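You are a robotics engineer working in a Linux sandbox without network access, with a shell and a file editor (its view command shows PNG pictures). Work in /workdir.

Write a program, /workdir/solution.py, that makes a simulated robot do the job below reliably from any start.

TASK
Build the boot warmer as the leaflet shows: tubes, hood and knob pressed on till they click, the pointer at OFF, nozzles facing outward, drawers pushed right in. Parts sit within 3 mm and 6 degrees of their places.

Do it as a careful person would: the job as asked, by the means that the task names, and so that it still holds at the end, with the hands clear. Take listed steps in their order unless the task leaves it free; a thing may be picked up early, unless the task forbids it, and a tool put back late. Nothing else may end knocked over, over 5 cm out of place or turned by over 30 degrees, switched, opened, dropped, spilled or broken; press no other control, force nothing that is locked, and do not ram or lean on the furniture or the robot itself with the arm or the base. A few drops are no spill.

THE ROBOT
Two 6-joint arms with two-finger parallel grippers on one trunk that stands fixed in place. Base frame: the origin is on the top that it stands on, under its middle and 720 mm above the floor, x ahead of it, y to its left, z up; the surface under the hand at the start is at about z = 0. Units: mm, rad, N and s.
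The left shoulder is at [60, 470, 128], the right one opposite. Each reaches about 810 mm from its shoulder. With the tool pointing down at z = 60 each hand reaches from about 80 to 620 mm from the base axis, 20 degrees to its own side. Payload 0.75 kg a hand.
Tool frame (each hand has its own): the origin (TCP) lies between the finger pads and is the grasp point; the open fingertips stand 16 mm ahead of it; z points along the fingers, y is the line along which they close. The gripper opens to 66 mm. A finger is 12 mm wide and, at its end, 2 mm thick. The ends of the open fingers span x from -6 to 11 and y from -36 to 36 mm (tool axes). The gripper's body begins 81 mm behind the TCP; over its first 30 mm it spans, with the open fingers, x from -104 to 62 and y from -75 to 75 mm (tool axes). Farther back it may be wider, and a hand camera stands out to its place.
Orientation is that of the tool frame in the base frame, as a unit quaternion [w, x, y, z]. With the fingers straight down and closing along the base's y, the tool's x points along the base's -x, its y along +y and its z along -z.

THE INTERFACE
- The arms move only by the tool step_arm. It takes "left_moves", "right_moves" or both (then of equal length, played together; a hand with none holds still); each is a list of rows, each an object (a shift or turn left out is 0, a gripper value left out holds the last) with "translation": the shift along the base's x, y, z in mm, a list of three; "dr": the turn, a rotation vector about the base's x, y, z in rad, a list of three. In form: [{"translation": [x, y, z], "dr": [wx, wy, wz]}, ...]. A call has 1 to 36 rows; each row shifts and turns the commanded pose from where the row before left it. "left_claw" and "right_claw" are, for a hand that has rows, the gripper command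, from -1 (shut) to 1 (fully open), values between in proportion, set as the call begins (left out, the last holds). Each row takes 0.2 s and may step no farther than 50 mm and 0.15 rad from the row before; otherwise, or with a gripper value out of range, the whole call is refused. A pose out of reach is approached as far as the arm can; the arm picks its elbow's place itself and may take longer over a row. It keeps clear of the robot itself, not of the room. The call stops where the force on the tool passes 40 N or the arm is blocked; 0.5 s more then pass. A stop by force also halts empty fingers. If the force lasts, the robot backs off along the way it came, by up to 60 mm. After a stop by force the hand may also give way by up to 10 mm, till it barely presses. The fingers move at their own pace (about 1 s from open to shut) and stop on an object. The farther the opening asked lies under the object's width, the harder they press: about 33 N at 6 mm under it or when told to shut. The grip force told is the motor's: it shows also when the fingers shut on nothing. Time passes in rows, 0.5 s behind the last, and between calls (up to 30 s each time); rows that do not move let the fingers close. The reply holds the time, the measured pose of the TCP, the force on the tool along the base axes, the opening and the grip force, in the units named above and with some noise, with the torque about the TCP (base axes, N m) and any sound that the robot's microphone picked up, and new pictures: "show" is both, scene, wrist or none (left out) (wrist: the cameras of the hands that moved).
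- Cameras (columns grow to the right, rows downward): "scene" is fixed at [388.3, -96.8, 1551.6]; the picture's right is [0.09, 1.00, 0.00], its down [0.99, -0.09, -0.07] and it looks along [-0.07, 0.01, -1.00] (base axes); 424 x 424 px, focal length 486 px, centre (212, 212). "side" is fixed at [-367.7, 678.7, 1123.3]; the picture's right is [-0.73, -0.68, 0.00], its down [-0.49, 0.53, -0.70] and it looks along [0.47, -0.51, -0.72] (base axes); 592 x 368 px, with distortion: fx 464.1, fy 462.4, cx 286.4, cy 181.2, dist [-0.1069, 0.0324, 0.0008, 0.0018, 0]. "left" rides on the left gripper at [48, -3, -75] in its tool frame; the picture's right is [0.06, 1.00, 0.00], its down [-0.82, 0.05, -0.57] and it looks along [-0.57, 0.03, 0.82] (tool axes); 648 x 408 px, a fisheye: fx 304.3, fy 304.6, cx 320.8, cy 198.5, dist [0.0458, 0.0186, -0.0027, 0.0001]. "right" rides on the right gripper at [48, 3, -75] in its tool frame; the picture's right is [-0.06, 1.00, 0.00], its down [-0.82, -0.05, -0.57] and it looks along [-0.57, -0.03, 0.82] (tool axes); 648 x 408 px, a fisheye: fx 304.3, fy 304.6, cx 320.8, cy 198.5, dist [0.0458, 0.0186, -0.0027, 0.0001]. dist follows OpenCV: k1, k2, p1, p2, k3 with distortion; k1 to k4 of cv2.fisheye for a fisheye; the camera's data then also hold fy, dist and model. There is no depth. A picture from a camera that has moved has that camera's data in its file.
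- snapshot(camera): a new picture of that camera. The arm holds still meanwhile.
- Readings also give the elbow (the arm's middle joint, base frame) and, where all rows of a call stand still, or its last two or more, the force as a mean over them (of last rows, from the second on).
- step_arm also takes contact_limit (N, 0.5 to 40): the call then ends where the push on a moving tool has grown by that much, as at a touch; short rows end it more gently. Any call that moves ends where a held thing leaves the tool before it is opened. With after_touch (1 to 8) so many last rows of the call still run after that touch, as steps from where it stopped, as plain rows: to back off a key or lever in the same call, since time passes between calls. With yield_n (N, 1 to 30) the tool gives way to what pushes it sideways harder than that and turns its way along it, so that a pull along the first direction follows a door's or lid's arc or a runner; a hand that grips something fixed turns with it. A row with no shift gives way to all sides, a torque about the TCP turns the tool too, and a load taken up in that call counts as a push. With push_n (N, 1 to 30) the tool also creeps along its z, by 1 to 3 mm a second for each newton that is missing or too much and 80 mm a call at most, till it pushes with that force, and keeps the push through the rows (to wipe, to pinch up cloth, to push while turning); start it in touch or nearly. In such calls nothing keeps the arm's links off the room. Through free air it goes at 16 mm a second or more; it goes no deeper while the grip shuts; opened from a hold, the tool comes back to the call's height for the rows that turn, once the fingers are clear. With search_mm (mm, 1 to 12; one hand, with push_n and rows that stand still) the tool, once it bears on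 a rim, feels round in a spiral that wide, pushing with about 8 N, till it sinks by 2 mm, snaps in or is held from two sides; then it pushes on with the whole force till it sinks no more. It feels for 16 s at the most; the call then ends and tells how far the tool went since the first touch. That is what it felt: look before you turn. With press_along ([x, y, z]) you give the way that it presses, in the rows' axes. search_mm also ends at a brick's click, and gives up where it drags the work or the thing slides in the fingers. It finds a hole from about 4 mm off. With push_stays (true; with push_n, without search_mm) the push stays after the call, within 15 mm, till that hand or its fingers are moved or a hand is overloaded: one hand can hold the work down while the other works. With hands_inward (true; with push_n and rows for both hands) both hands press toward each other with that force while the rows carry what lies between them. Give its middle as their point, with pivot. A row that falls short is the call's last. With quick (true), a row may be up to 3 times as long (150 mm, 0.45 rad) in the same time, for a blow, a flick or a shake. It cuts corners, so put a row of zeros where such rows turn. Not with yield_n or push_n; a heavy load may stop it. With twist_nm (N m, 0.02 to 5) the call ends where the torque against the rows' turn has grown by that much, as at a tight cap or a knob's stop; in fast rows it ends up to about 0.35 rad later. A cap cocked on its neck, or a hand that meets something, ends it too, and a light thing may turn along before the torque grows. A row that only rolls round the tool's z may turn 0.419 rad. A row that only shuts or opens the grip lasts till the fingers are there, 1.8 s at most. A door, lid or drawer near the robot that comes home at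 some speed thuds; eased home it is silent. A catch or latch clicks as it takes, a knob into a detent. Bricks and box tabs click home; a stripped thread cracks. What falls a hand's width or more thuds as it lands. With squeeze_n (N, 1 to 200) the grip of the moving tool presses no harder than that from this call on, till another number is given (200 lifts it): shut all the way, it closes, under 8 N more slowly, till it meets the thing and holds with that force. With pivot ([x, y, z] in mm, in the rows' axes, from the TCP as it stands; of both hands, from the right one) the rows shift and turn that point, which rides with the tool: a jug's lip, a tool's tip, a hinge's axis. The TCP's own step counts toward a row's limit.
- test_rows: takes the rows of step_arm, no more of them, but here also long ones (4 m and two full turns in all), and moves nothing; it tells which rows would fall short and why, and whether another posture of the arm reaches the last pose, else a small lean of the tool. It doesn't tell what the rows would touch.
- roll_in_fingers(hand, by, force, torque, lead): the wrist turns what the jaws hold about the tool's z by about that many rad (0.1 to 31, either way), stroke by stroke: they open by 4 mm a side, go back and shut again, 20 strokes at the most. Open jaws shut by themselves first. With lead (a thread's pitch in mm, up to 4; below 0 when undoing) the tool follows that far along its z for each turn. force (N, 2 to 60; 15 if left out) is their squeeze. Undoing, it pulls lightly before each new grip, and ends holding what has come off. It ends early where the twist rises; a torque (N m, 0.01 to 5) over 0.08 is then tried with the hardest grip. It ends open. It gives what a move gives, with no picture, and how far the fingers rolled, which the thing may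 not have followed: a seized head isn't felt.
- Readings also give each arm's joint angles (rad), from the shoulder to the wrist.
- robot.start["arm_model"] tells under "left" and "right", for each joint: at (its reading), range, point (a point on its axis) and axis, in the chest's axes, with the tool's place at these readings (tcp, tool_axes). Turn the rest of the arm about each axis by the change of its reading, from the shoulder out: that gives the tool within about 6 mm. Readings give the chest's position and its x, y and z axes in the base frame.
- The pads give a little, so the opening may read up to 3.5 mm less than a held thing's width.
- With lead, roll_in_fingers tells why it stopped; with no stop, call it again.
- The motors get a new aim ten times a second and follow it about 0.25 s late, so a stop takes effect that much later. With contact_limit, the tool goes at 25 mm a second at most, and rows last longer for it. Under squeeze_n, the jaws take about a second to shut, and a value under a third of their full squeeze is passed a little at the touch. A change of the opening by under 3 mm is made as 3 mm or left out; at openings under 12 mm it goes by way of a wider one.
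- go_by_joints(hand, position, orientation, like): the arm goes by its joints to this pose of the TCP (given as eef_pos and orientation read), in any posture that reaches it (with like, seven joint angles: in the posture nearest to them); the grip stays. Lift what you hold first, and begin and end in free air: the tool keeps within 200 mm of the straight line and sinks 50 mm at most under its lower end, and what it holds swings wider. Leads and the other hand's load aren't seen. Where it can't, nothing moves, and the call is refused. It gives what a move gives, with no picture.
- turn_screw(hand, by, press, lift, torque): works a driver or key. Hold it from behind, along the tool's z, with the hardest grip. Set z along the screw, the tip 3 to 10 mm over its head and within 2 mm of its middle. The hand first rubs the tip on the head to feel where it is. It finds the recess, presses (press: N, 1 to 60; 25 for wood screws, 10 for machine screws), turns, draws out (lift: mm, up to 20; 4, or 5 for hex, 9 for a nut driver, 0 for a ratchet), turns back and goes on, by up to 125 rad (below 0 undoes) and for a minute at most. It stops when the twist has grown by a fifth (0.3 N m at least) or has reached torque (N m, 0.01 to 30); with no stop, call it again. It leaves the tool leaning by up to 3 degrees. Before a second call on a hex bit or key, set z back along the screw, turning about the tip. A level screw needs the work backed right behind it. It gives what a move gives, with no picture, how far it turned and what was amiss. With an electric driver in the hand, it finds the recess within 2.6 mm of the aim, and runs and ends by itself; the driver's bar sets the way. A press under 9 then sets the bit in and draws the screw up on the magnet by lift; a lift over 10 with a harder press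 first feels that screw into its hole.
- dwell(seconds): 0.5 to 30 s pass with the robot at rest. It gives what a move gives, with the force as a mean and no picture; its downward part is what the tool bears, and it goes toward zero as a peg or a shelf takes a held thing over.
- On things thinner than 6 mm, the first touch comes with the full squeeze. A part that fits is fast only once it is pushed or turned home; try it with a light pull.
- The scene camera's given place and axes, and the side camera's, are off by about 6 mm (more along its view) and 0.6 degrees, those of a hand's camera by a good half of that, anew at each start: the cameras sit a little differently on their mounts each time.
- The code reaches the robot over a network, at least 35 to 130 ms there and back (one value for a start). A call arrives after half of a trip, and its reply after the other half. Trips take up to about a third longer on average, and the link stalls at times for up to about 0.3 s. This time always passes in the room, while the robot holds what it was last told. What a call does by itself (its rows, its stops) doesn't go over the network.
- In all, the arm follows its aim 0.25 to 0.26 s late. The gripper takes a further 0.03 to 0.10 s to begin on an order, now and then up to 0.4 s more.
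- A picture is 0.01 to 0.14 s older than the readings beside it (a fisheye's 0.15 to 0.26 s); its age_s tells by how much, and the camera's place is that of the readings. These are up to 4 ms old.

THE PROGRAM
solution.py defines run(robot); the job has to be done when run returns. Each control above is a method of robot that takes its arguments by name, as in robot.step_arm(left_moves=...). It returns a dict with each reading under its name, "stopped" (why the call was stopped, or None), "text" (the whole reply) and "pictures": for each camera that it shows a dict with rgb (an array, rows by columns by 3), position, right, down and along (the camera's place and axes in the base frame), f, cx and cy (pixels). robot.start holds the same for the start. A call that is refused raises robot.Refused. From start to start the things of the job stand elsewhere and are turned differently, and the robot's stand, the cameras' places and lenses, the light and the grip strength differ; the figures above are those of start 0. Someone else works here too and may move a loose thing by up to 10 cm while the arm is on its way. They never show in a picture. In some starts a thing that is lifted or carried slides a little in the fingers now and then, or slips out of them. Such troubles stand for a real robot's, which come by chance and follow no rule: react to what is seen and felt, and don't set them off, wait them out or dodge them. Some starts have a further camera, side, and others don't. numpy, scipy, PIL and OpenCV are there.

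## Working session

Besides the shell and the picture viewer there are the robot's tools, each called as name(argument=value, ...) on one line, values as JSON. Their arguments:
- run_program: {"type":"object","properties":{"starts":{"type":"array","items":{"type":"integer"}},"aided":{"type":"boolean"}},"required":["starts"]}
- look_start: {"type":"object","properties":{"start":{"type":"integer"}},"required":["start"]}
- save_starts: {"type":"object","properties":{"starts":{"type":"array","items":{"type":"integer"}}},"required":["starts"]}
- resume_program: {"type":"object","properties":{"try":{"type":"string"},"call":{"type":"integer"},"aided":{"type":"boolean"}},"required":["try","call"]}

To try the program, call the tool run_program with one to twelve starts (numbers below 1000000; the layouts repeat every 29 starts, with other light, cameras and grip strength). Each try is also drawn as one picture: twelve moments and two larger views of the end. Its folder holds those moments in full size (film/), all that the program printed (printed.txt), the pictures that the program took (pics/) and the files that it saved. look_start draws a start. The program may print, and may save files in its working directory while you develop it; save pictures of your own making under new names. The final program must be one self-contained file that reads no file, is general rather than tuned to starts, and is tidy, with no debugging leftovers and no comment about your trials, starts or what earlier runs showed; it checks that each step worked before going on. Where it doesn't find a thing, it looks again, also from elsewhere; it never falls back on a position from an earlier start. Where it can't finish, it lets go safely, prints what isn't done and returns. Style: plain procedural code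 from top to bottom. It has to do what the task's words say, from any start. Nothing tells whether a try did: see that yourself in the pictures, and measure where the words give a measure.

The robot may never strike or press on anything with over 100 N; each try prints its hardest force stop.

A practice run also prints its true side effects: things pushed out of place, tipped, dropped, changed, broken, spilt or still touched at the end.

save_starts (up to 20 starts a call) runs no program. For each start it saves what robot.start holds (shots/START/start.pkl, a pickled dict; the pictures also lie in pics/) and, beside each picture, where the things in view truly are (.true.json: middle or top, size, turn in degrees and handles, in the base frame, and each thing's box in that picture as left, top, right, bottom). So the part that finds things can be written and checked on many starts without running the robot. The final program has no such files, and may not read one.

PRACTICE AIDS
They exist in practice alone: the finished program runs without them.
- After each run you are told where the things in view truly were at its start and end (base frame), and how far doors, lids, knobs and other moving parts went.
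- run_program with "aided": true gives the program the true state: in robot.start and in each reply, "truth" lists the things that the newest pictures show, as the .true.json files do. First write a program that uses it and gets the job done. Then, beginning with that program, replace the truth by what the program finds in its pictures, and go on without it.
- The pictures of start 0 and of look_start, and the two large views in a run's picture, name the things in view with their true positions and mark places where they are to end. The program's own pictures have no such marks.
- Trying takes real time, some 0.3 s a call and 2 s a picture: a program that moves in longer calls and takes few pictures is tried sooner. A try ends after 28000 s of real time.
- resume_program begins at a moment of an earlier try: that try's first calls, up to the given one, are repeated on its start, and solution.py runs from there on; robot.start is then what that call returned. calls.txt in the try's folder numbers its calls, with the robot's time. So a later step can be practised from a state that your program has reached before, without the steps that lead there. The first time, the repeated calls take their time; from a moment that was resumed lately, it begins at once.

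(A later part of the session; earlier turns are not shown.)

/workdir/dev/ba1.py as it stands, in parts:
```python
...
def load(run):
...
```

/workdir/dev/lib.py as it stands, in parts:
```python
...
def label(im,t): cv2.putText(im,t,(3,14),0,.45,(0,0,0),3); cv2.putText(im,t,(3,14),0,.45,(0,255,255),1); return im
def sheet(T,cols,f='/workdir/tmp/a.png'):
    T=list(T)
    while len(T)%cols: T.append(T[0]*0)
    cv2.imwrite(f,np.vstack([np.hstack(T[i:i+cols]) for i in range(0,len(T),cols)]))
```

```bash
cd /workdir; cat dev/lib.py dev/e5.py dev/e6.py; echo -----; cat dev/ba1.py dev/cal24.py
```

```text
import glob,pickle,time,sys,os
for f in sorted(glob.glob('/workdir/src/*.py')): exec(compile(open(f).read(),f,'exec'))
np.set_printoptions(precision=2,suppress=True,linewidth=200)
def draw(view,items,s=2,crop=None,at=None):
    im=np.clip(view.colour[...,::-1]**.8*220,0,255).astype(np.uint8); im=cv2.resize(im,None,fx=s,fy=s,interpolation=cv2.INTER_CUBIC)
    U=[np.zeros((0,2))]
    for m,T in items:
        l=outline(m,T,view,2); U.append(l.pixels)
        for u in l.pixels: cv2.circle(im,tuple(np.round(((u+.5)*s-.5)*16).astype(int)),9,(0,255,0),-1,cv2.LINE_AA,4)
    if crop:
        U=np.vstack(U); c=((U.min(0)+U.max(0))/2*s).astype(int) if len(U) else (np.array([324,150])*s).astype(int)
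        if at is not None: c=(np.clip(project(view.lens,apply(invert(view.camera),at)),0,[647,407])*s).astype(int)
        im=cv2.copyMakeBorder(im,crop,crop,crop,crop,0)[c[1]+crop//2:c[1]+crop//2+crop,c[0]+crop//2:c[0]+crop//2+crop]
    return np.ascontiguousarray(im)
def label(im,t): cv2.putText(im,t,(3,14),0,.45,(0,0,0),3); cv2.putText(im,t,(3,14),0,.45,(0,255,255),1); return im
def sheet(T,cols,f='/workdir/tmp/a.png'):
    T=list(T)
    while len(T)%cols: T.append(T[0]*0)
    cv2.imwrite(f,np.vstack([np.hstack(T[i:i+cols]) for i in range(0,len(T),cols)]))


import pickle,time
np.set_printoptions(precision=1,suppress=True,linewidth=200)
class Logged:
    def __init__(s,robot): s.robot=robot; s.start=robot.start; s.Refused=robot.Refused; s.log=[]; s.n=0
    def __getattr__(s,name):
        def f(**k):
            r=getattr(s.robot,name)(**k); s.n+=1; s.log.append((name,k,r))
            extra=[l for l in r['text'].split('\n') if not l.startswith(('left','right','time','chest','stop')) and l.strip()]
            if extra or r['stopped']: say('   #%d'%s.n,r['stopped'],extra)
            return r
        return f
OUT=[]
def say(*a): OUT.append(' '.join(map(str,a)))
def look(work,arm,reply):
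    tool=tool_pose(arm); view=make_view(reply['pictures'][arm.hand],tool@arm.mount)
    view.covers=[(FINGERS[s],tool@pose(s*arm.opening/2*Y)) for s in(1,-1)]; view.tool=tool; return view
def setup(robot):
    CAL=pickle.load(open('/workdir/tmp/cal.pkl','rb')); K={'long':LONG_TUBE,'shor':SHORT_TUBE,'oran':NOZZLE,'blue':DRAWER,'grey':HOOD,'red ':KNOB,'whit':CARTRIDGE}
    work=Record(robot=Logged(robot),origin=np.array([-345,25,0.]),unseen_height=0,shots=[])
    work.arms={h:Record(hand=h,stand=CAL['24',h]['stand'],offsets=CAL['24',h]['off'],mount=CAL['24',h]['mount'],lead=np.zeros(6),held=None) for h in SIDE}
    take_readings(work,robot.start)
    work.parts=[Record(kind=K[k],T=T,seen=True) for k,T,_ in pickle.load(open('/workdir/tmp/pf.pkl','rb'))]
    work.parts.append(Record(kind=NOZZLE,T=pose([78,295,27]),seen=True))
    return work
PARK=np.array([0,-.6,1.6,0,1.7,0])
def truth(work,r,part):
    c=apply(part.T,part.kind.middle)-work.origin
    ts=[t for t in r.get('truth',[]) if part.kind.name.split()[-1] in t['name'] and part.kind.name.split()[0] in t['name']]
    if ts:
        t=min(ts,key=lambda t:norm(t['centre']-c)); return np.array(t['centre'])+work.origin,t['yaw'],t.get('tilt')
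def carry(work,part,goal,out,push,search,hand):
    kind=part.kind; arm=work.arms[hand]; t0=time.time()
    plan=cheapest(work,part,[(0,[(stance(arm,kind,part.T,45*Z),stance(arm,kind,goal,out+unit(out)*22))])])
    if plan is None: say('no plan',kind.name); return
    a,b=plan.ends; G=kind.grips[plan.grip]; say('==',kind.name,'call',work.robot.n,'cost %.2f'%plan.cost,'%.1fs'%(time.time()-t0),G[:3,3],G[:3,2]*10,a.opening,b.opening,b.tool[:3,2]*10)
    views=[look(work,arm,travel(work,arm,solve(arm,a.tool@pose(-60*Z)),a.opening,picture=True))]
    views.append(look(work,arm,glide(work,arm,a.tool@pose(-28*Z),picture=True)))
    f=fit(kind.model,a.T,views,[.05]*3+[2]*3,pivot=pose(apply(a.T,kind.middle))); say('refit %.2f'%f.met,f.moved*[57,57,57,1,1,1]); part.T=f.T
    work.shots+=[(v,kind.name,f.T) for v in views[1:]]
    ok=settle(work,arm,f.T@G,within=(1.2,1.2,1.5)); say('settled',ok,work.robot.n,tool_pose(arm)[:3,3]-(f.T@G)[:3,3])
    r=step(work,arm,[{}]*6,0); say('shut',arm.opening,r[hand+'_grasp_force'],arm.force)
    part.in_hand=invert(tool_pose(arm))@part.T; arm.held=part
    def inhand(r):
        v=look(work,arm,r); f=fit(kind.model,v.tool@part.in_hand,[v],[.05,.12,.05,3,2,3],pivot=v.tool,reaches=(10,7,4,2.5,1.5)); part.in_hand=invert(v.tool)@f.T; part.T=f.T
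        say('inhand %.2f'%f.met,f.moved*[57,57,57,1,1,1],'vs plan',untwist(part.in_hand@G)*[57,57,57,1,1,1],'open',arm.opening,'mid',apply(f.T,kind.middle),truth(work,r,part)); work.shots.append((v,kind.name,f.T)); return v
    inhand(glide(work,arm,pose(45*Z)@tool_pose(arm),picture=True))
    park(work,OTHER[hand])
    v=inhand(travel(work,arm,solve(arm,pose(b.spot.out)@b.T@invert(part.in_hand)),picture=True))
    f=fit(FIXTURE,np.eye(4),[v],[.003]*3+[1]*3,pivot=goal,covers=[(kind.model,part.T)]+[(p.kind.model,p.T) for p in work.parts if p is not part]); say('fixture %.2f'%f.met,f.moved*[57,57,57,1,1,1])
    aim=f.T@b.T; u=unit(out); tip=apply(part.in_hand,kind.hull[np.argsort(apply(goal,kind.hull)@u)[:24]].mean(0)*(abs(u@goal[:3,:3])>.5))
    def rel(): return untwist(tool_pose(arm)@part.in_hand@invert(aim))[:3]*57,apply(tool_pose(arm),tip)-apply(aim@invert(part.in_hand),tip)
    n=work.robot.n; ok=settle(work,arm,pose(out+u*5)@aim@invert(part.in_hand),tip,.6+abs(u)*2.5); say('entry',ok,work.robot.n-n,*rel(),arm.force)
    D=norm(out); at=lambda d:pose(u*d)@aim@invert(part.in_hand)
    if kind is DRAWER:
        for d in (D+2,D-1,D-4,D-8,D-15,D-30,D-45,10,3,0,-2):
            r=glide(work,arm,at(d),pace=.15,picture=True); c=truth(work,r,part); B=[t['centre'] for t in r['truth'] if 'base' in t['name']]; say('in %.0f'%d,*rel(),arm.force,c,B)
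    else:
        r=glide(work,arm,at(D-7),pace=.12); say('down',*rel(),arm.force)
        if rel()[1]@u>D-3:
            r=step(work,arm,[{}]*3,push_n=8,press_along=(-u).tolist(),search_mm=search); say('searched',*rel(),arm.force,'t',r['time'])
        for k in range(5):
            d0=rel()[1]@u; r=glide(work,arm,at(max(d0-7,-6)),pace=.15); say('down',*rel(),arm.force)
            if d0-rel()[1]@u<2: break
        for F in (12,25):
            r=step(work,arm,[{}]*8,push_n=F,press_along=(-u).tolist(),show='wrist'); say('pushed',F,*rel(),arm.force,'t',r['time'],truth(work,r,part))
        inhand(r)
    part.T=tool_pose(arm)@part.in_hand
    step(work,arm,[{}]*4,b.opening); arm.held=None; say('opened',*rel(),arm.force)
    r=glide(work,arm,tool_pose(arm)@pose(-60*Z),picture=True); v=look(work,arm,r); f=fit(kind.model,part.T,[v],[.05]*3+[3]*3,pivot=pose(apply(part.T,kind.middle))); part.T=f.T
    say([(t['centre'],t['yaw']) for t in r['truth'] if t['size'][0]>200],'left at %.2f'%f.met,f.T[:3,3],'mid',apply(f.T,kind.middle),truth(work,r,part)); work.shots.append((v,kind.name,f.T))
def park(work,hand):
    arm=work.arms[hand]
    if abs(arm.q[:3]-PARK[:3]).max()>.1: travel(work,arm,np.r_[PARK[:5],arm.q[5]])
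def run(robot):
    work=setup(robot)
    def P(kind,s,k=0): return [p for p in parts0 if p[0].kind is kind and p[1]*s>0][k][0]
    parts0=[(p,p.T[1,3]) for p in work.parts]
    try:
        park(work,'right')
        for args in JOBS(P):
            try: park(work,OTHER[args[-1]]); carry(work,*args)
            except Trouble as e: say('TROUBLE',e); step(work,work.arms[args[-1]],[{}]*4,66); work.arms[args[-1]].held=None
            open('out.txt','w').write('\n'.join(OUT))
    finally:
        open('out.txt','w').write('\n'.join(OUT)); pickle.dump((work.robot.log,[(v.colour.astype(np.float16),v.lens,v.camera,v.covers,n,T) for v,n,T in work.shots]),open('log.pkl','wb'))
def JOBS(P):
    return [(P(CARTRIDGE,1),pose([41,0,60],Z*90*DEG),23*Z,10,4,'left'),
        (P(CARTRIDGE,-1),pose([3,0,60],Z*90*DEG),23*Z,10,4,'right'),
        (P(HOOD,1),pose([22,0,79],Z*90*DEG),26*Z,15,4,'left'),
        (P(KNOB,-1),pose([-46,0,79.5],Z*90*DEG),10*Z,15,4,'right'),
        (P(LONG_TUBE,-1),pose([43,-95,79]),16*Z,15,4,'right'),
        (P(SHORT_TUBE,-1),pose([-43,-95,79]),16*Z,15,4,'right'),
        (P(LONG_TUBE,1),pose([43,95,79]),16*Z,15,4,'left'),
        (P(NOZZLE,1,1),pose([43,95,219],Z*90*DEG),16*Z,10,4,'left'),
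        (P(DRAWER,1),pose([0,108.65,17.2],Z*90*DEG),69.5*Y,15,4,'left')]

def run(robot):
    work=setup(robot); park(work,'right'); park(work,'left'); rng=np.random.default_rng(0); out=[]
    for h in SIDE:
        arm=work.arms[h]; S=shoulder_of(h); n=0
        while n<150:
            a=rng.uniform(-1.7,.4)*SIDE[h]; r=rng.uniform(110,230) if n<115 else rng.uniform(330,520)
            if n>=115: a=rng.uniform(-1.75,-1.3)*SIDE[h]
            T=pose([r*np.cos(a),r*np.sin(a),rng.uniform(-118,-50)])@about(2,rng.uniform(-3.14,3.14))@about(1,np.pi-rng.uniform(0,1))@about(2,rng.uniform(-3.14,3.14))
            q=joints_for(T); q1=joints_for(pose([0,0,60])@T@pose(-60*Z))
            if strain(q)>9 or strain(q1)>9 or abs(q-q1).max()>1 or (apply(T,BODY_POINTS)[:,2]<-125).any(): continue
            qs=np.vstack([np.linspace(arm.q,q1,19),np.linspace(q1,q,19)[1:]]); t=links(qs)[2]
            rows=[{"translation":(b[:3,3]-a[:3,3]).tolist(),"dr":rotvec(b[:3,:3]@a[:3,:3].T).tolist()} for a,b in zip(t,t[1:])]
            try: rr=robot.test_rows(**{h+'_moves':rows}); out.append((h,qs,{k:v for k,v in rr.items() if k not in('truth','pictures')}))
            except robot.Refused as e: out.append((h,qs,dict(text='REF '+str(e))))
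            n+=1
    pickle.dump(out,open('log.pkl','wb'))
-----
import sys; sys.path.insert(0,'/workdir/dev')
from vis0 import *
from scipy.ndimage import gaussian_filter1d
G0=dict(sx=45,sy=95,zt=79,ro=19,ri=13.5,sx0=0,zb=9,hx=435-345,h1=215,hro=16)
def circ(c,r,n):
    a=np.arange(n)*2*np.pi/n; d=np.stack([np.cos(a),np.sin(a),0*a],-1); return c+r*d,d
def feats(g):
    P,N,S,Id=[],[],[],[]
    for i in (-1,1):
        for j in (-1,1):
            for r,s in ((g['ro'],-1),(g['ri'],1)):
                p,d=circ(np.array([g['sx0']+i*g['sx'],j*g['sy'],g['zt']]),r,32); P.append(p);N.append(d);S+=[s]*32;Id+=[0]*32
    for s in(-1,1):
        t=np.linspace(-1,1,40)
        P.append(np.stack([t*0+s*80,t*105,t*0+g['zt']],-1));N.append(np.tile([s,0,0],(40,1)));S+=[1]*40;Id+=[1]*40
        P.append(np.stack([t*60,t*0+s*130,t*0+g['zt']],-1));N.append(np.tile([0,s,0],(40,1)));S+=[1]*40;Id+=[1]*40
        t=np.linspace(-1,1,80)
        P.append(np.stack([t*0+s*145,t*410,t*0+g['zb']],-1));N.append(np.tile([s,0,0],(80,1)));S+=[1]*80;Id+=[2]*80
        t=np.linspace(-1,1,30)
        P.append(np.stack([t*140,t*0+s*420,t*0+g['zb']],-1));N.append(np.tile([0,s,0],(30,1)));S+=[1]*30;Id+=[2]*30
    return np.vstack(P),np.vstack(N).astype(float),np.array(S),np.array(Id)
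def coarse(L,T,g):
    C=np.array([[i*g['sx'],j*g['sy'],g['zt']] for i in(-1,1) for j in(-1,1)])
    P=np.array([[circ(c,r,10)[0] for r in(9,16.3,23)] for c in C]).reshape(-1,3)
    best=[]
    a=np.radians(np.arange(-12,12.1,.6)); Rs=Ro.from_rotvec(np.stack(np.meshgrid(a,a,np.radians(np.arange(-9,9.1,1.5))),-1).reshape(-1,3)).as_matrix()
    Lb=cv2.GaussianBlur(L,(0,0),1.2)
    for dz in(-20,-10,0,10,20):
        T2=T@pose(None,[0,0,dz]); Q=app(inv(T2),P)
        v=samp(Lb,proj(Q@Rs)).reshape(-1,4,3,10)
        s=np.clip(np.minimum(v[:,:,1]-v[:,:,0],v[:,:,1]-v[:,:,2]),-.1,.4).mean((1,2)); k=s.argmax()
        best.append((s[k],T2@pose(Rs[k])))
    return max(best,key=lambda b:b[0])
def measure(L,T,g,R,mask):
    P,N,S,Id=feats(g); Ti=inv(T); u=proj(app(Ti,P)); 
    tn=np.cross(N,[0,0,1]); t=proj(app(Ti,P+tn*.1))-u; n=np.stack([-t[:,1],t[:,0]],-1); n/=np.linalg.norm(n,axis=1)[:,None]
    n*=np.sign(((proj(app(Ti,P+N*.1))-u)*n).sum(1))[:,None]
    ok=(u>4).all(1)&(u<[644,404]).all(1)&(app(Ti,P)[:,2]>20)&(samp(mask,u)<.1)
    far=((T[:3,3]-P)*N).sum(1)<0
    ok&=(Id==0)|far
    k=np.arange(-R-1,R+1.01,.5); v=samp(L,u[:,None]+k[:,None]*n[:,None]); d=(v[:,3:-1]-v[:,1:-3])*S[:,None]; k=k[2:-2]
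    j=np.clip(d.argmax(1),1,len(k)-2); i=np.arange(len(P)); a,b,c=d[i,j-1],d[i,j],d[i,j+1]
    off=k[j]+.25*np.clip((a-c)/(a-2*b+c-1e-9),-1,1); ok&=(b>np.where(Id==2,4,5))&(b>=a)&(b>=c)
    return np.flatnonzero(ok),(u+off[:,None]*n)[ok],n[ok]
def resid(T,P,m): return ((proj(app(inv(T),P[m[0]]))-m[1])*m[2]).sum(1)
def fit(L,T,g,mask,Rs=(6,4,3,2,2)):
    P=feats(g)[0]
    for R in Rs:
        m=measure(L,T,g,R,mask)
        x=least_squares(lambda x:np.r_[resid(T@twist(x),P,m),x[3:]*.05],np.zeros(6),loss='cauchy',f_scale=R/5,x_scale=[.003]*3+[1]*3).x; T=T@twist(x)
    return T,m
def load(run):
    Lg=pickle.load(open(f'runs/{run}/log.pkl','rb')); st=int(run.split('start')[1])%29
    B=[t['centre'] for t in pickle.load(open('tmp/T.pkl','rb'))[st]+json.load(open(f'shots/{st}/pics/000_scene.true.json'))['things'] if 'base' in t['name']][0]
    V=[]
    for h in SIDE:
        ims=np.array([r['pictures'][h]['rgb'].max(2) for t,r in Lg if t==h]); mask=cv2.dilate((np.percentile(ims,90,axis=0)<62).astype(np.float32),np.ones((9,9)))
        for i,(t,r) in enumerate(Lg):
            if t==h: V.append(dict(run=run,h=h,r=r,prev=Lg[i-1][1],B=np.array([B[0],B[1],0]),mask=mask))
    return V
if __name__=='__main__':
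    V=load('005_start6')+load('005_start24'); g=dict(G0)
    for v in V:
        p=v['r']['pictures'][v['h']]; v['L']=p['rgb'].astype(np.float32).mean(2)
        T=pose(None,-v['B'])@camT(p); v['T0']=T
        v['s'],T=coarse(np.log(v['L']+8),T,g); v['T'],v['m']=fit(v['L'],T,g,v['mask'])
    pickle.dump(V,open('tmp/V.pkl','wb'))
    print(np.array([v['s'] for v in V])); print([len(v['m'][0]) for v in V]); print(np.array([np.median(abs(resid(v['T'],feats(g)[0],v['m']))) for v in V]))
import sys; sys.path.insert(0,'/workdir/dev')
from vis0 import *
g,V=pickle.load(open('tmp/V3.pkl','rb')); out={}
for run in ('005_start6','005_start24'):
  for h in SIDE:
    D=[(read_q(v['r'],h),read_pose(v['r'],h),v['T'],v['B']) for v in V if v['run']==run and v['h']==h]
    C0=np.mean([inv(read_pose(v['r'],h))@pose(None,v['B'])@v['T0'] for v in V if v['run']==run and v['h']==h],0); U,_,W=np.linalg.svd(C0[:3,:3]); C0[:3,:3]=U@W
    sg=np.array([.06]*6+[.007]*3+[3]*3+[.01]*3+[30]*3); S=pose(None,[60,470*SIDE[h],128])
    def f(x):
        x=x*sg; o=[]
        for q,Tr,C,B in D:
            M=pose(None,-B)@S@twist(x[12:18])@inv(S)@fk(h,q+x[:6])@inv(fk(h,q))@Tr@twist(x[6:12])@C0
            o.append(np.r_[rvec(C[:3,:3]@M[:3,:3].T)/.0015,(C[:3,3]-M[:3,3])/.4])
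        return np.r_[np.ravel(o),x/sg]
    x=least_squares(f,np.zeros(18),loss='soft_l1').x*sg
    out[run.split('start')[1],h]=dict(off=x[:6],mount=twist(x[6:12])@C0,stand=pose(None,-D[0][3])@S@twist(x[12:18]))
    print(h,C0[:3].ravel(),out[run.split('start')[1],h]['mount'][:3,3])
pickle.dump(out,open('tmp/cal.pkl','wb'))
```

```bash
cd /workdir; cat dev/ba2.py dev/e3.py; echo ----; cat tmp/p1.py tmp/mock2.py; ls shots | head -40; ls shots/0 shots/0/pics; cat shots/0/pics/000_scene.true.json | head -c 1500
```

```text
import sys; sys.path.insert(0,'/workdir/dev')
from ba1 import *
from scipy.sparse import lil_matrix
V=pickle.load(open('tmp/V.pkl','rb')); V=[v for v in V if v['s']>.16]; g=dict(G0); keys=['sx','sy','zt','ro','ri','sx0']
for it in range(3):
    def f(x):
        gg=dict(g); gg.update(zip(keys,x[:6])); P=feats(gg)[0]
        return np.concatenate([resid(v['T']@twist(x[6+6*i:12+6*i]),P,v['m']) for i,v in enumerate(V)])
    x0=np.r_[[g[k] for k in keys],np.zeros(6*len(V))]; n=[len(v['m'][0]) for v in V]; o=np.r_[0,np.cumsum(n)]
    Sp=lil_matrix((o[-1],len(x0))); Sp[:,:6]=1
    for i in range(len(V)): Sp[o[i]:o[i+1],6+6*i:12+6*i]=1
    x=least_squares(f,x0,jac_sparsity=Sp,loss='cauchy',f_scale=.4,x_scale='jac',max_nfev=40).x
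    g.update(zip(keys,x[:6])); print({k:round(float(v),2) for k,v in g.items()},np.median(abs(f(x))))
    for i,v in enumerate(V):
        v['T'],v['m']=fit(v['L'],v['T']@twist(x[6+6*i:12+6*i]),g,v['mask'],(3,2))
pickle.dump((g,V),open('tmp/V2.pkl','wb'))
# mosaic
O=[]
for v in V:
    rgb=v['r']['pictures'][v['h']]['rgb'].astype(np.float32); rgb[v['mask']>0]=np.nan; rgb[:2]=np.nan;rgb[-2:]=np.nan;rgb[:,:2]=np.nan;rgb[:,-2:]=np.nan
    if v['T'][2,3]<300:
        o=ortho(np.nan_to_num(rgb,nan=-1e4),v['T'],g['zt'],-90,90,-140,140,6); o[o.min(2)<=0]=np.nan; O.append(o.astype(np.float16)) if len(O)<40 else 0
M=np.vstack([np.nanmedian(np.array([o[i:i+108] for o in O],np.float32),0) for i in range(0,1080,108)]); M=np.nan_to_num(255*(M/255)**.5).astype(np.uint8)[...,::-1].copy()
for x in range(-80,81,10): cv2.line(M,(0,(90-x)*6),(1680,(90-x)*6),(0,160,0) if x else (255,0,0),1)
for y in range(-130,131,10): cv2.line(M,((140-y)*6,0),((140-y)*6,1080),(0,160,0) if y else (255,0,0),1)
cv2.imwrite('tmp/a.png',M)
LOG=[]
def run(robot):
    last=[robot.start]; TR=robot.start['truth']
    B=[np.array(t['centre']) for t in TR if 'base' in t['name']][0]
    def rec(r,tag):
        last[0]=r; LOG.append((tag,r)); return r
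    def go(Ts,tag=None,claw=None):
        R={h:rows_joint(h,read_q(last[0],h),ik(h,T),48,.145)[0] for h,T in Ts.items()}; n=max(map(len,R.values()))+1
        R={h:r+[{}]*(n-len(r)) for h,r in R.items()}
        for i in range(0,n,36):
            r=robot.step_arm(**{h+'_moves':R[h][i:i+36] for h in R},**({'show':'wrist'} if tag and i+36>=n else {}))
        rec(r,tag)
        if r['stopped']: print(r['stopped'])
    def safe(T,h):
        P=np.array([[x,y,z] for x in(-104,62) for y in(-75,75) for z in(-81,-140)])@T[:3,:3].T+T[:3,3]
        return P[:,2].min()>100 and T[2,3]>72 and (P[:,0]<500+P[:,2]*0.65).all() and P[:,0].min()>60 and (P[:,1]*SIDE[h]>B[1]*SIDE[h]+20).all() and P[:,1].min()>-640
    rng=np.random.default_rng(1)
    go({h:tool([300,400*SIDE[h],280],0,0) for h in SIDE})
    for c in (0.5,0,-0.5,-1,1):
        rec(robot.step_arm(left_moves=[{}]*6,right_moves=[{}]*6,left_claw=c,right_claw=c,show='wrist'),'claw')
    plan={}
    for h in SIDE:
        q0=read_q(last[0],h); plan[h]=[]
        ts=[t for t in TR if (t['centre'][1]-B[1])*SIDE[h]>60 and t['size'][0]<200]
        ts=[dict(name='well',centre=B+[-20,SIDE[h]*20,45])]+ts
        for t in ts:
            c=np.array(t['centre'],float); got=[]
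            for k in range(3):
                best=None
                for _ in range(4000):
                    T=tool([0,0,0],rng.uniform(-180,180),rng.uniform(0,45),rng.uniform(-180,180)); T[:3,3]=c-T[:3,:3]@[12,0,62+35*('long' in t['name'])+rng.uniform(0,25)]
                    q=ik(h,T)
                    if q is None or q[4]<0.35 or q[2]<0.5 or q[4]>2.1 or abs(q[5])>2.9 or abs(q[3])>2.6: continue
                    d=unit(c-T[:3,3]-T[:3,:3]@[48,0,-75]); s=min([np.linalg.norm(d-g) for g in got]+[.9])-abs(q-q0).max()*.12
                    if (best is None or s>best[0]) and all(safe(u,h) or (t['name']=='well' or not got and len(plan[h])<4) and u[2,3]>130 for u in rows_joint(h,q0,q,60,.4)[1][1:]): best=(s,T,q,d)
                if best is None: print('no',h,t['name']); continue
                plan[h].append((t['name'],best[1])); q0=best[2]; got.append(best[3])
    H={h:tool([300,400*SIDE[h],280],0,0) for h in SIDE}
    for n,T in plan['right'][:3]: go({'right':T},{'right':n})
    go({'right':plan['right'][3][1]})
    for n,T in plan['left'][:3]: go({'left':T},{'left':n})
    for i in range(3,max(map(len,plan.values()))):
        go({h:plan[h][i][1] for h in SIDE if i<len(plan[h])},{h:plan[h][i][0] for h in SIDE if i<len(plan[h])})
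    rec(robot.step_arm(left_moves=[dict(translation=[0,0,40])]*3,right_moves=[dict(translation=[0,0,40])]*3),None)
    go({h:tool([B[0],B[1]+150*SIDE[h],170],-60*SIDE[h],10) for h in SIDE})
    for ax in range(3):
        for d in (1,1,1,1,1,1,-1,-1,-1,-1,-1,-1,-1,-1):
            rec(robot.step_arm(**{h+'_moves':[dict(translation=(np.eye(3)[ax]*d*1.5).tolist())] for h in SIDE}),'step')
    pickle.dump(LOG,open('log.pkl','wb'))
----
exec(open('solution.py').read())
class R: start=pickle.load(open('shots/24/start.pkl','rb')); Refused=None
work=setup(R); work.arms['right'].q=PARK; work.arms['left'].q=PARK
print([(k.name,len(k.grips)) for k in(LONG_TUBE,SHORT_TUBE,NOZZLE,DRAWER,HOOD,KNOB,CARTRIDGE)])
parts0=[(p,p.T[1,3]) for p in work.parts]
def P(kind,s,k=0): return [p for p in parts0 if p[0].kind is kind and p[1]*s>0][k][0]
for part,goal,out,_,_,h in JOBS(P):
    arm=work.arms[h]; kind=part.kind; t0=time.time()
    A,B=stance(arm,kind,part.T,45*Z),stance(arm,kind,goal,out+unit(out)*22)
    plan=cheapest(work,part,[(0,[(A,B)])])
    if plan is None: print(kind.name,'none',(A.cost.min(0)<99).sum(),(B.cost.min(0)<99).sum()); continue
    a,b=plan.ends; G=kind.grips[plan.grip]; t1=time.time()
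    w=route(work,arm,solve(arm,a.tool@pose(-60*Z)),a.opening); arm.q=solve(arm,pose(45*Z)@a.tool)
    w2=route(work,arm,solve(arm,pose(b.spot.out)@b.tool),30,apply(invert(G),kind.few),[part]); arm.q=PARK
    print(kind.name,'cost %.2f'%plan.cost,'%.1fs %.1fs'%(t1-t0,time.time()-t1),G[:3,3],G[:3,2]*10,a.opening,b.opening,b.tool[:3,2]*10,solve(arm,b.tool),w and len(w),w2 and len(w2)); part.T=goal
import sys,pickle,os; sys.path.insert(0,'/workdir')
import solution as S, numpy as np
from scipy.spatial.transform import Rotation
os.chdir('/workdir/tmp')
class R:
    def __init__(s,st):
        s.start=pickle.load(open(f'/workdir/shots/{st}/start.pkl','rb')); s.r=dict(s.start); s.T={h:S.read_tool(s.r,h) for h in S.SIDE}
    def step_arm(s,**k):
        s.r=dict(s.r)
        for h in S.SIDE:
            for row in k.get(h+'_moves',[]):
                T=s.T[h]; T[:3,3]+=row.get('translation',[0,0,0]); T[:3,:3]=S.rot(row.get('dr',[0,0,0]))@T[:3,:3]
            q=S.joints_for(S.invert(S.shoulder_of(h))@s.T[h]).copy(); q[[0,3,5]]*=-S.SIDE[h]
            s.r[h+'_joint angles']=list(np.insert(q,2,0)); s.r[h+'_eef_pos']=list(s.T[h][:3,3])
        print(*[np.round(s.r[h+'_eef_pos']) for h in S.SIDE])
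        return s.r
S.run(R(int(sys.argv[1])))
0
1
10
11
12
13
14
15
16
17
18
19
2
20
21
22
23
24
25
26
27
28
3
4
5
6
7
8
9
shots/0:
pics
start.pkl

shots/0/pics:
000_left.json
000_left.png
000_left.true.json
000_right.json
000_right.png
000_right.true.json
000_scene.json
000_scene.png
000_scene.true.json
000_side.json
000_side.png
000_side.true.json
{"time_s": 0.0, "things": [{"name": "orange nozzle", "centre": [419.0, 223.0, 24.0], "size": [65.0, 33.0, 76.0], "yaw": -59.0, "tilt": 90, "foot_top_z": [4.0, 43.0], "box": [308, 236, 323, 266]}, {"name": "orange nozzle", "centre": [471.0, -266.0, 24.0], "size": [65.0, 33.0, 76.0], "yaw": -174.0, "tilt": 90, "foot_top_z": [4.0, 43.0], "box": [148, 270, 174, 289]}, {"name": "orange nozzle", "centre": [439.0, 270.0, 49.0], "size": [65.0, 33.0, 76.0], "yaw": -1.0, "tilt": 0, "foot_top_z": [11.0, 87.0], "box": [324, 246, 338, 267]}, {"name": "orange nozzle", "centre": [438.0, -321.0, 49.0], "size": [65.0, 33.0, 76.0], "yaw": -2.0, "tilt": 0, "foot_top_z": [11.0, 87.0], "box": [137, 263, 148, 281]}, {"name": "white filter cartridge", "centre": [471.0, 113.0, 31.0], "size": [46.0, 20.0, 44.0], "yaw": 75.0, "tilt": 0, "foot_top_z": [9.0, 53.0], "box": [273, 265, 290, 275]}, {"name": "blue drip drawer", "centre": [249.0, 171.0, 22.0], "size": [98.0, 66.0, 26.0], "yaw": 80.0, "tilt": 0, "foot_top_z": [9.0, 35.0], "box": [290, 191, 309, 210]}, {"name": "white filter cartridge", "centre": [304.0, -471.0, 10.0], "size": [46.0, 20.0, 44.0], "yaw": 7.0, "tilt": 90, "foot_top_z": [0.0, 20.0], "box": [85, 223, 102, 240]}, {"name": "blue drip drawer", "centre": [328.0, -256.0, 22.0], "size": [98.0, 66.0, 26.0], "yaw": 124.0, "tilt": 0, "foot_top_z": [9.0, 35.0], "box": [144, 220, 175, 245]}, {"name": "long air tube", "centre": [483.0, 346.0,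 25.0], "size": [38.0, 38.0, 156.0], "yaw": 154.0, "
```

View /workdir/start0/pics/000_scene.png

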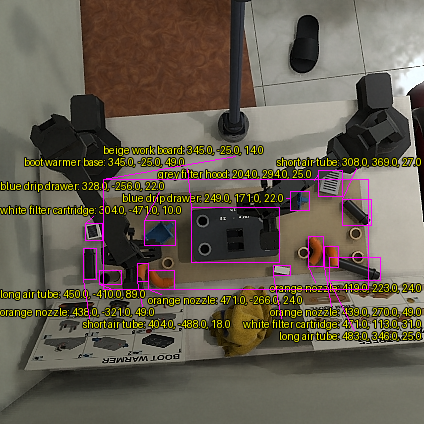

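```bash
cd /workdir; cat > tmp/m1.py <<'E'
exec(open('dev/lib.py').read())
T=[]
for s in (1,4,7,11,12,17,18,24,27):
    st=pickle.load(open(f'shots/{s}/start.pkl','rb')); p=st['pictures']['scene']
    T.append(label(np.ascontiguousarray(p['rgb'][...,::-1]),str(s))); print(s,p['position'],p['along'],p['f'],p.get('dist'),list(st['pictures']), st['left_eef_pos'],st['right_eef_pos'])
sheet(T,3)
print(st.keys()); print({k:v for k,v in st['pictures']['left'].items() if k!='rgb'})
E
python3 tmp/m1.py
```

```text
1 [ 479.6 -151.8 1159.7] [-0.11  0.06 -0.99] 359.0 None ['scene', 'right', 'left', 'side'] [339.3, 95.1, 250.5] [317.6, -153.0, 251.3]
4 [-146.5 -202.4 1140.9] [ 0.33  0.1  -0.94] 371.7 None ['scene', 'right', 'left', 'side'] [344.4, 76.0, 249.6] [349.2, -229.3, 251.5]
7 [ 608.2 -228.9 1516.3] [-0.18  0.08 -0.98] 582.5 None ['scene', 'right', 'left', 'side'] [342.2, 84.5, 249.9] [332.1, -253.5, 252.3]
11 [  35.3 -404.4 1176. ] [ 0.31  0.2  -0.93] 387.3 None ['scene', 'right', 'left', 'side'] [396.9, 469.7, 289.9] [305.6, -285.4, 295.2]
12 [ 167.7 -373.3 1572.8] [ 0.12  0.17 -0.98] 576.3 None ['scene', 'right', 'left', 'side'] [300.8, 470.3, 312.6] [276.9, -219.5, 317.4]
17 [ 228.2  -42.2 1267. ] [-0.   -0.08 -1.  ] 307.1 None ['scene', 'right', 'left', 'side'] [343.9, 78.9, 249.7] [290.4, -201.5, 273.7]
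18 [ 205.1 -450.4 1539.7] [ 0.11  0.19 -0.98] 546.7 None ['scene', 'right', 'left', 'side'] [396.9, 470.7, 278.0] [294.3, -297.3, 283.5]
24 [ 561.2   34.8 1209.4] [-0.25 -0.14 -0.96] 353.1 None ['scene', 'right', 'left', 'side'] [287.1, 28.1, 250.1] [395.8, -471.0, 245.8]
27 [ 564.6  287.3 1505.2] [-0.15 -0.2  -0.97] 582.5 None ['scene', 'right', 'left', 'side'] [333.8, 113.9, 250.8] [312.7, -163.9, 251.1]
dict_keys(['stopped', 'text', 'time', 'left_eef_pos', 'left_orientation', 'left_ft_force', 'left_torque', 'left_opening', 'left_grasp_force', 'left_joint angles', 'left_elbow', 'right_eef_pos', 'right_orientation', 'right_ft_force', 'right_torque', 'right_opening', 'right_grasp_force', 'right_joint angles', 'right_elbow', 'chest position', 'chest axes', 'pictures', 'arm_model'])
{'position': array([286.9, 110.9, 325.3]), 'right': array([-0.05,  1.  ,  0.01]), 'down': array([0.82, 0.04, 0.57]), 'along': array([ 0.57,  0.04, -0.82]), 'f': 304.3, 'cx': 320.8, 'cy': 198.5, 'fy': 304.6, 'dist': array([ 0.05,  0.02, -0.  ,  0.  ]), 'model': 'fisheye', 'age_s': 0.26}
```

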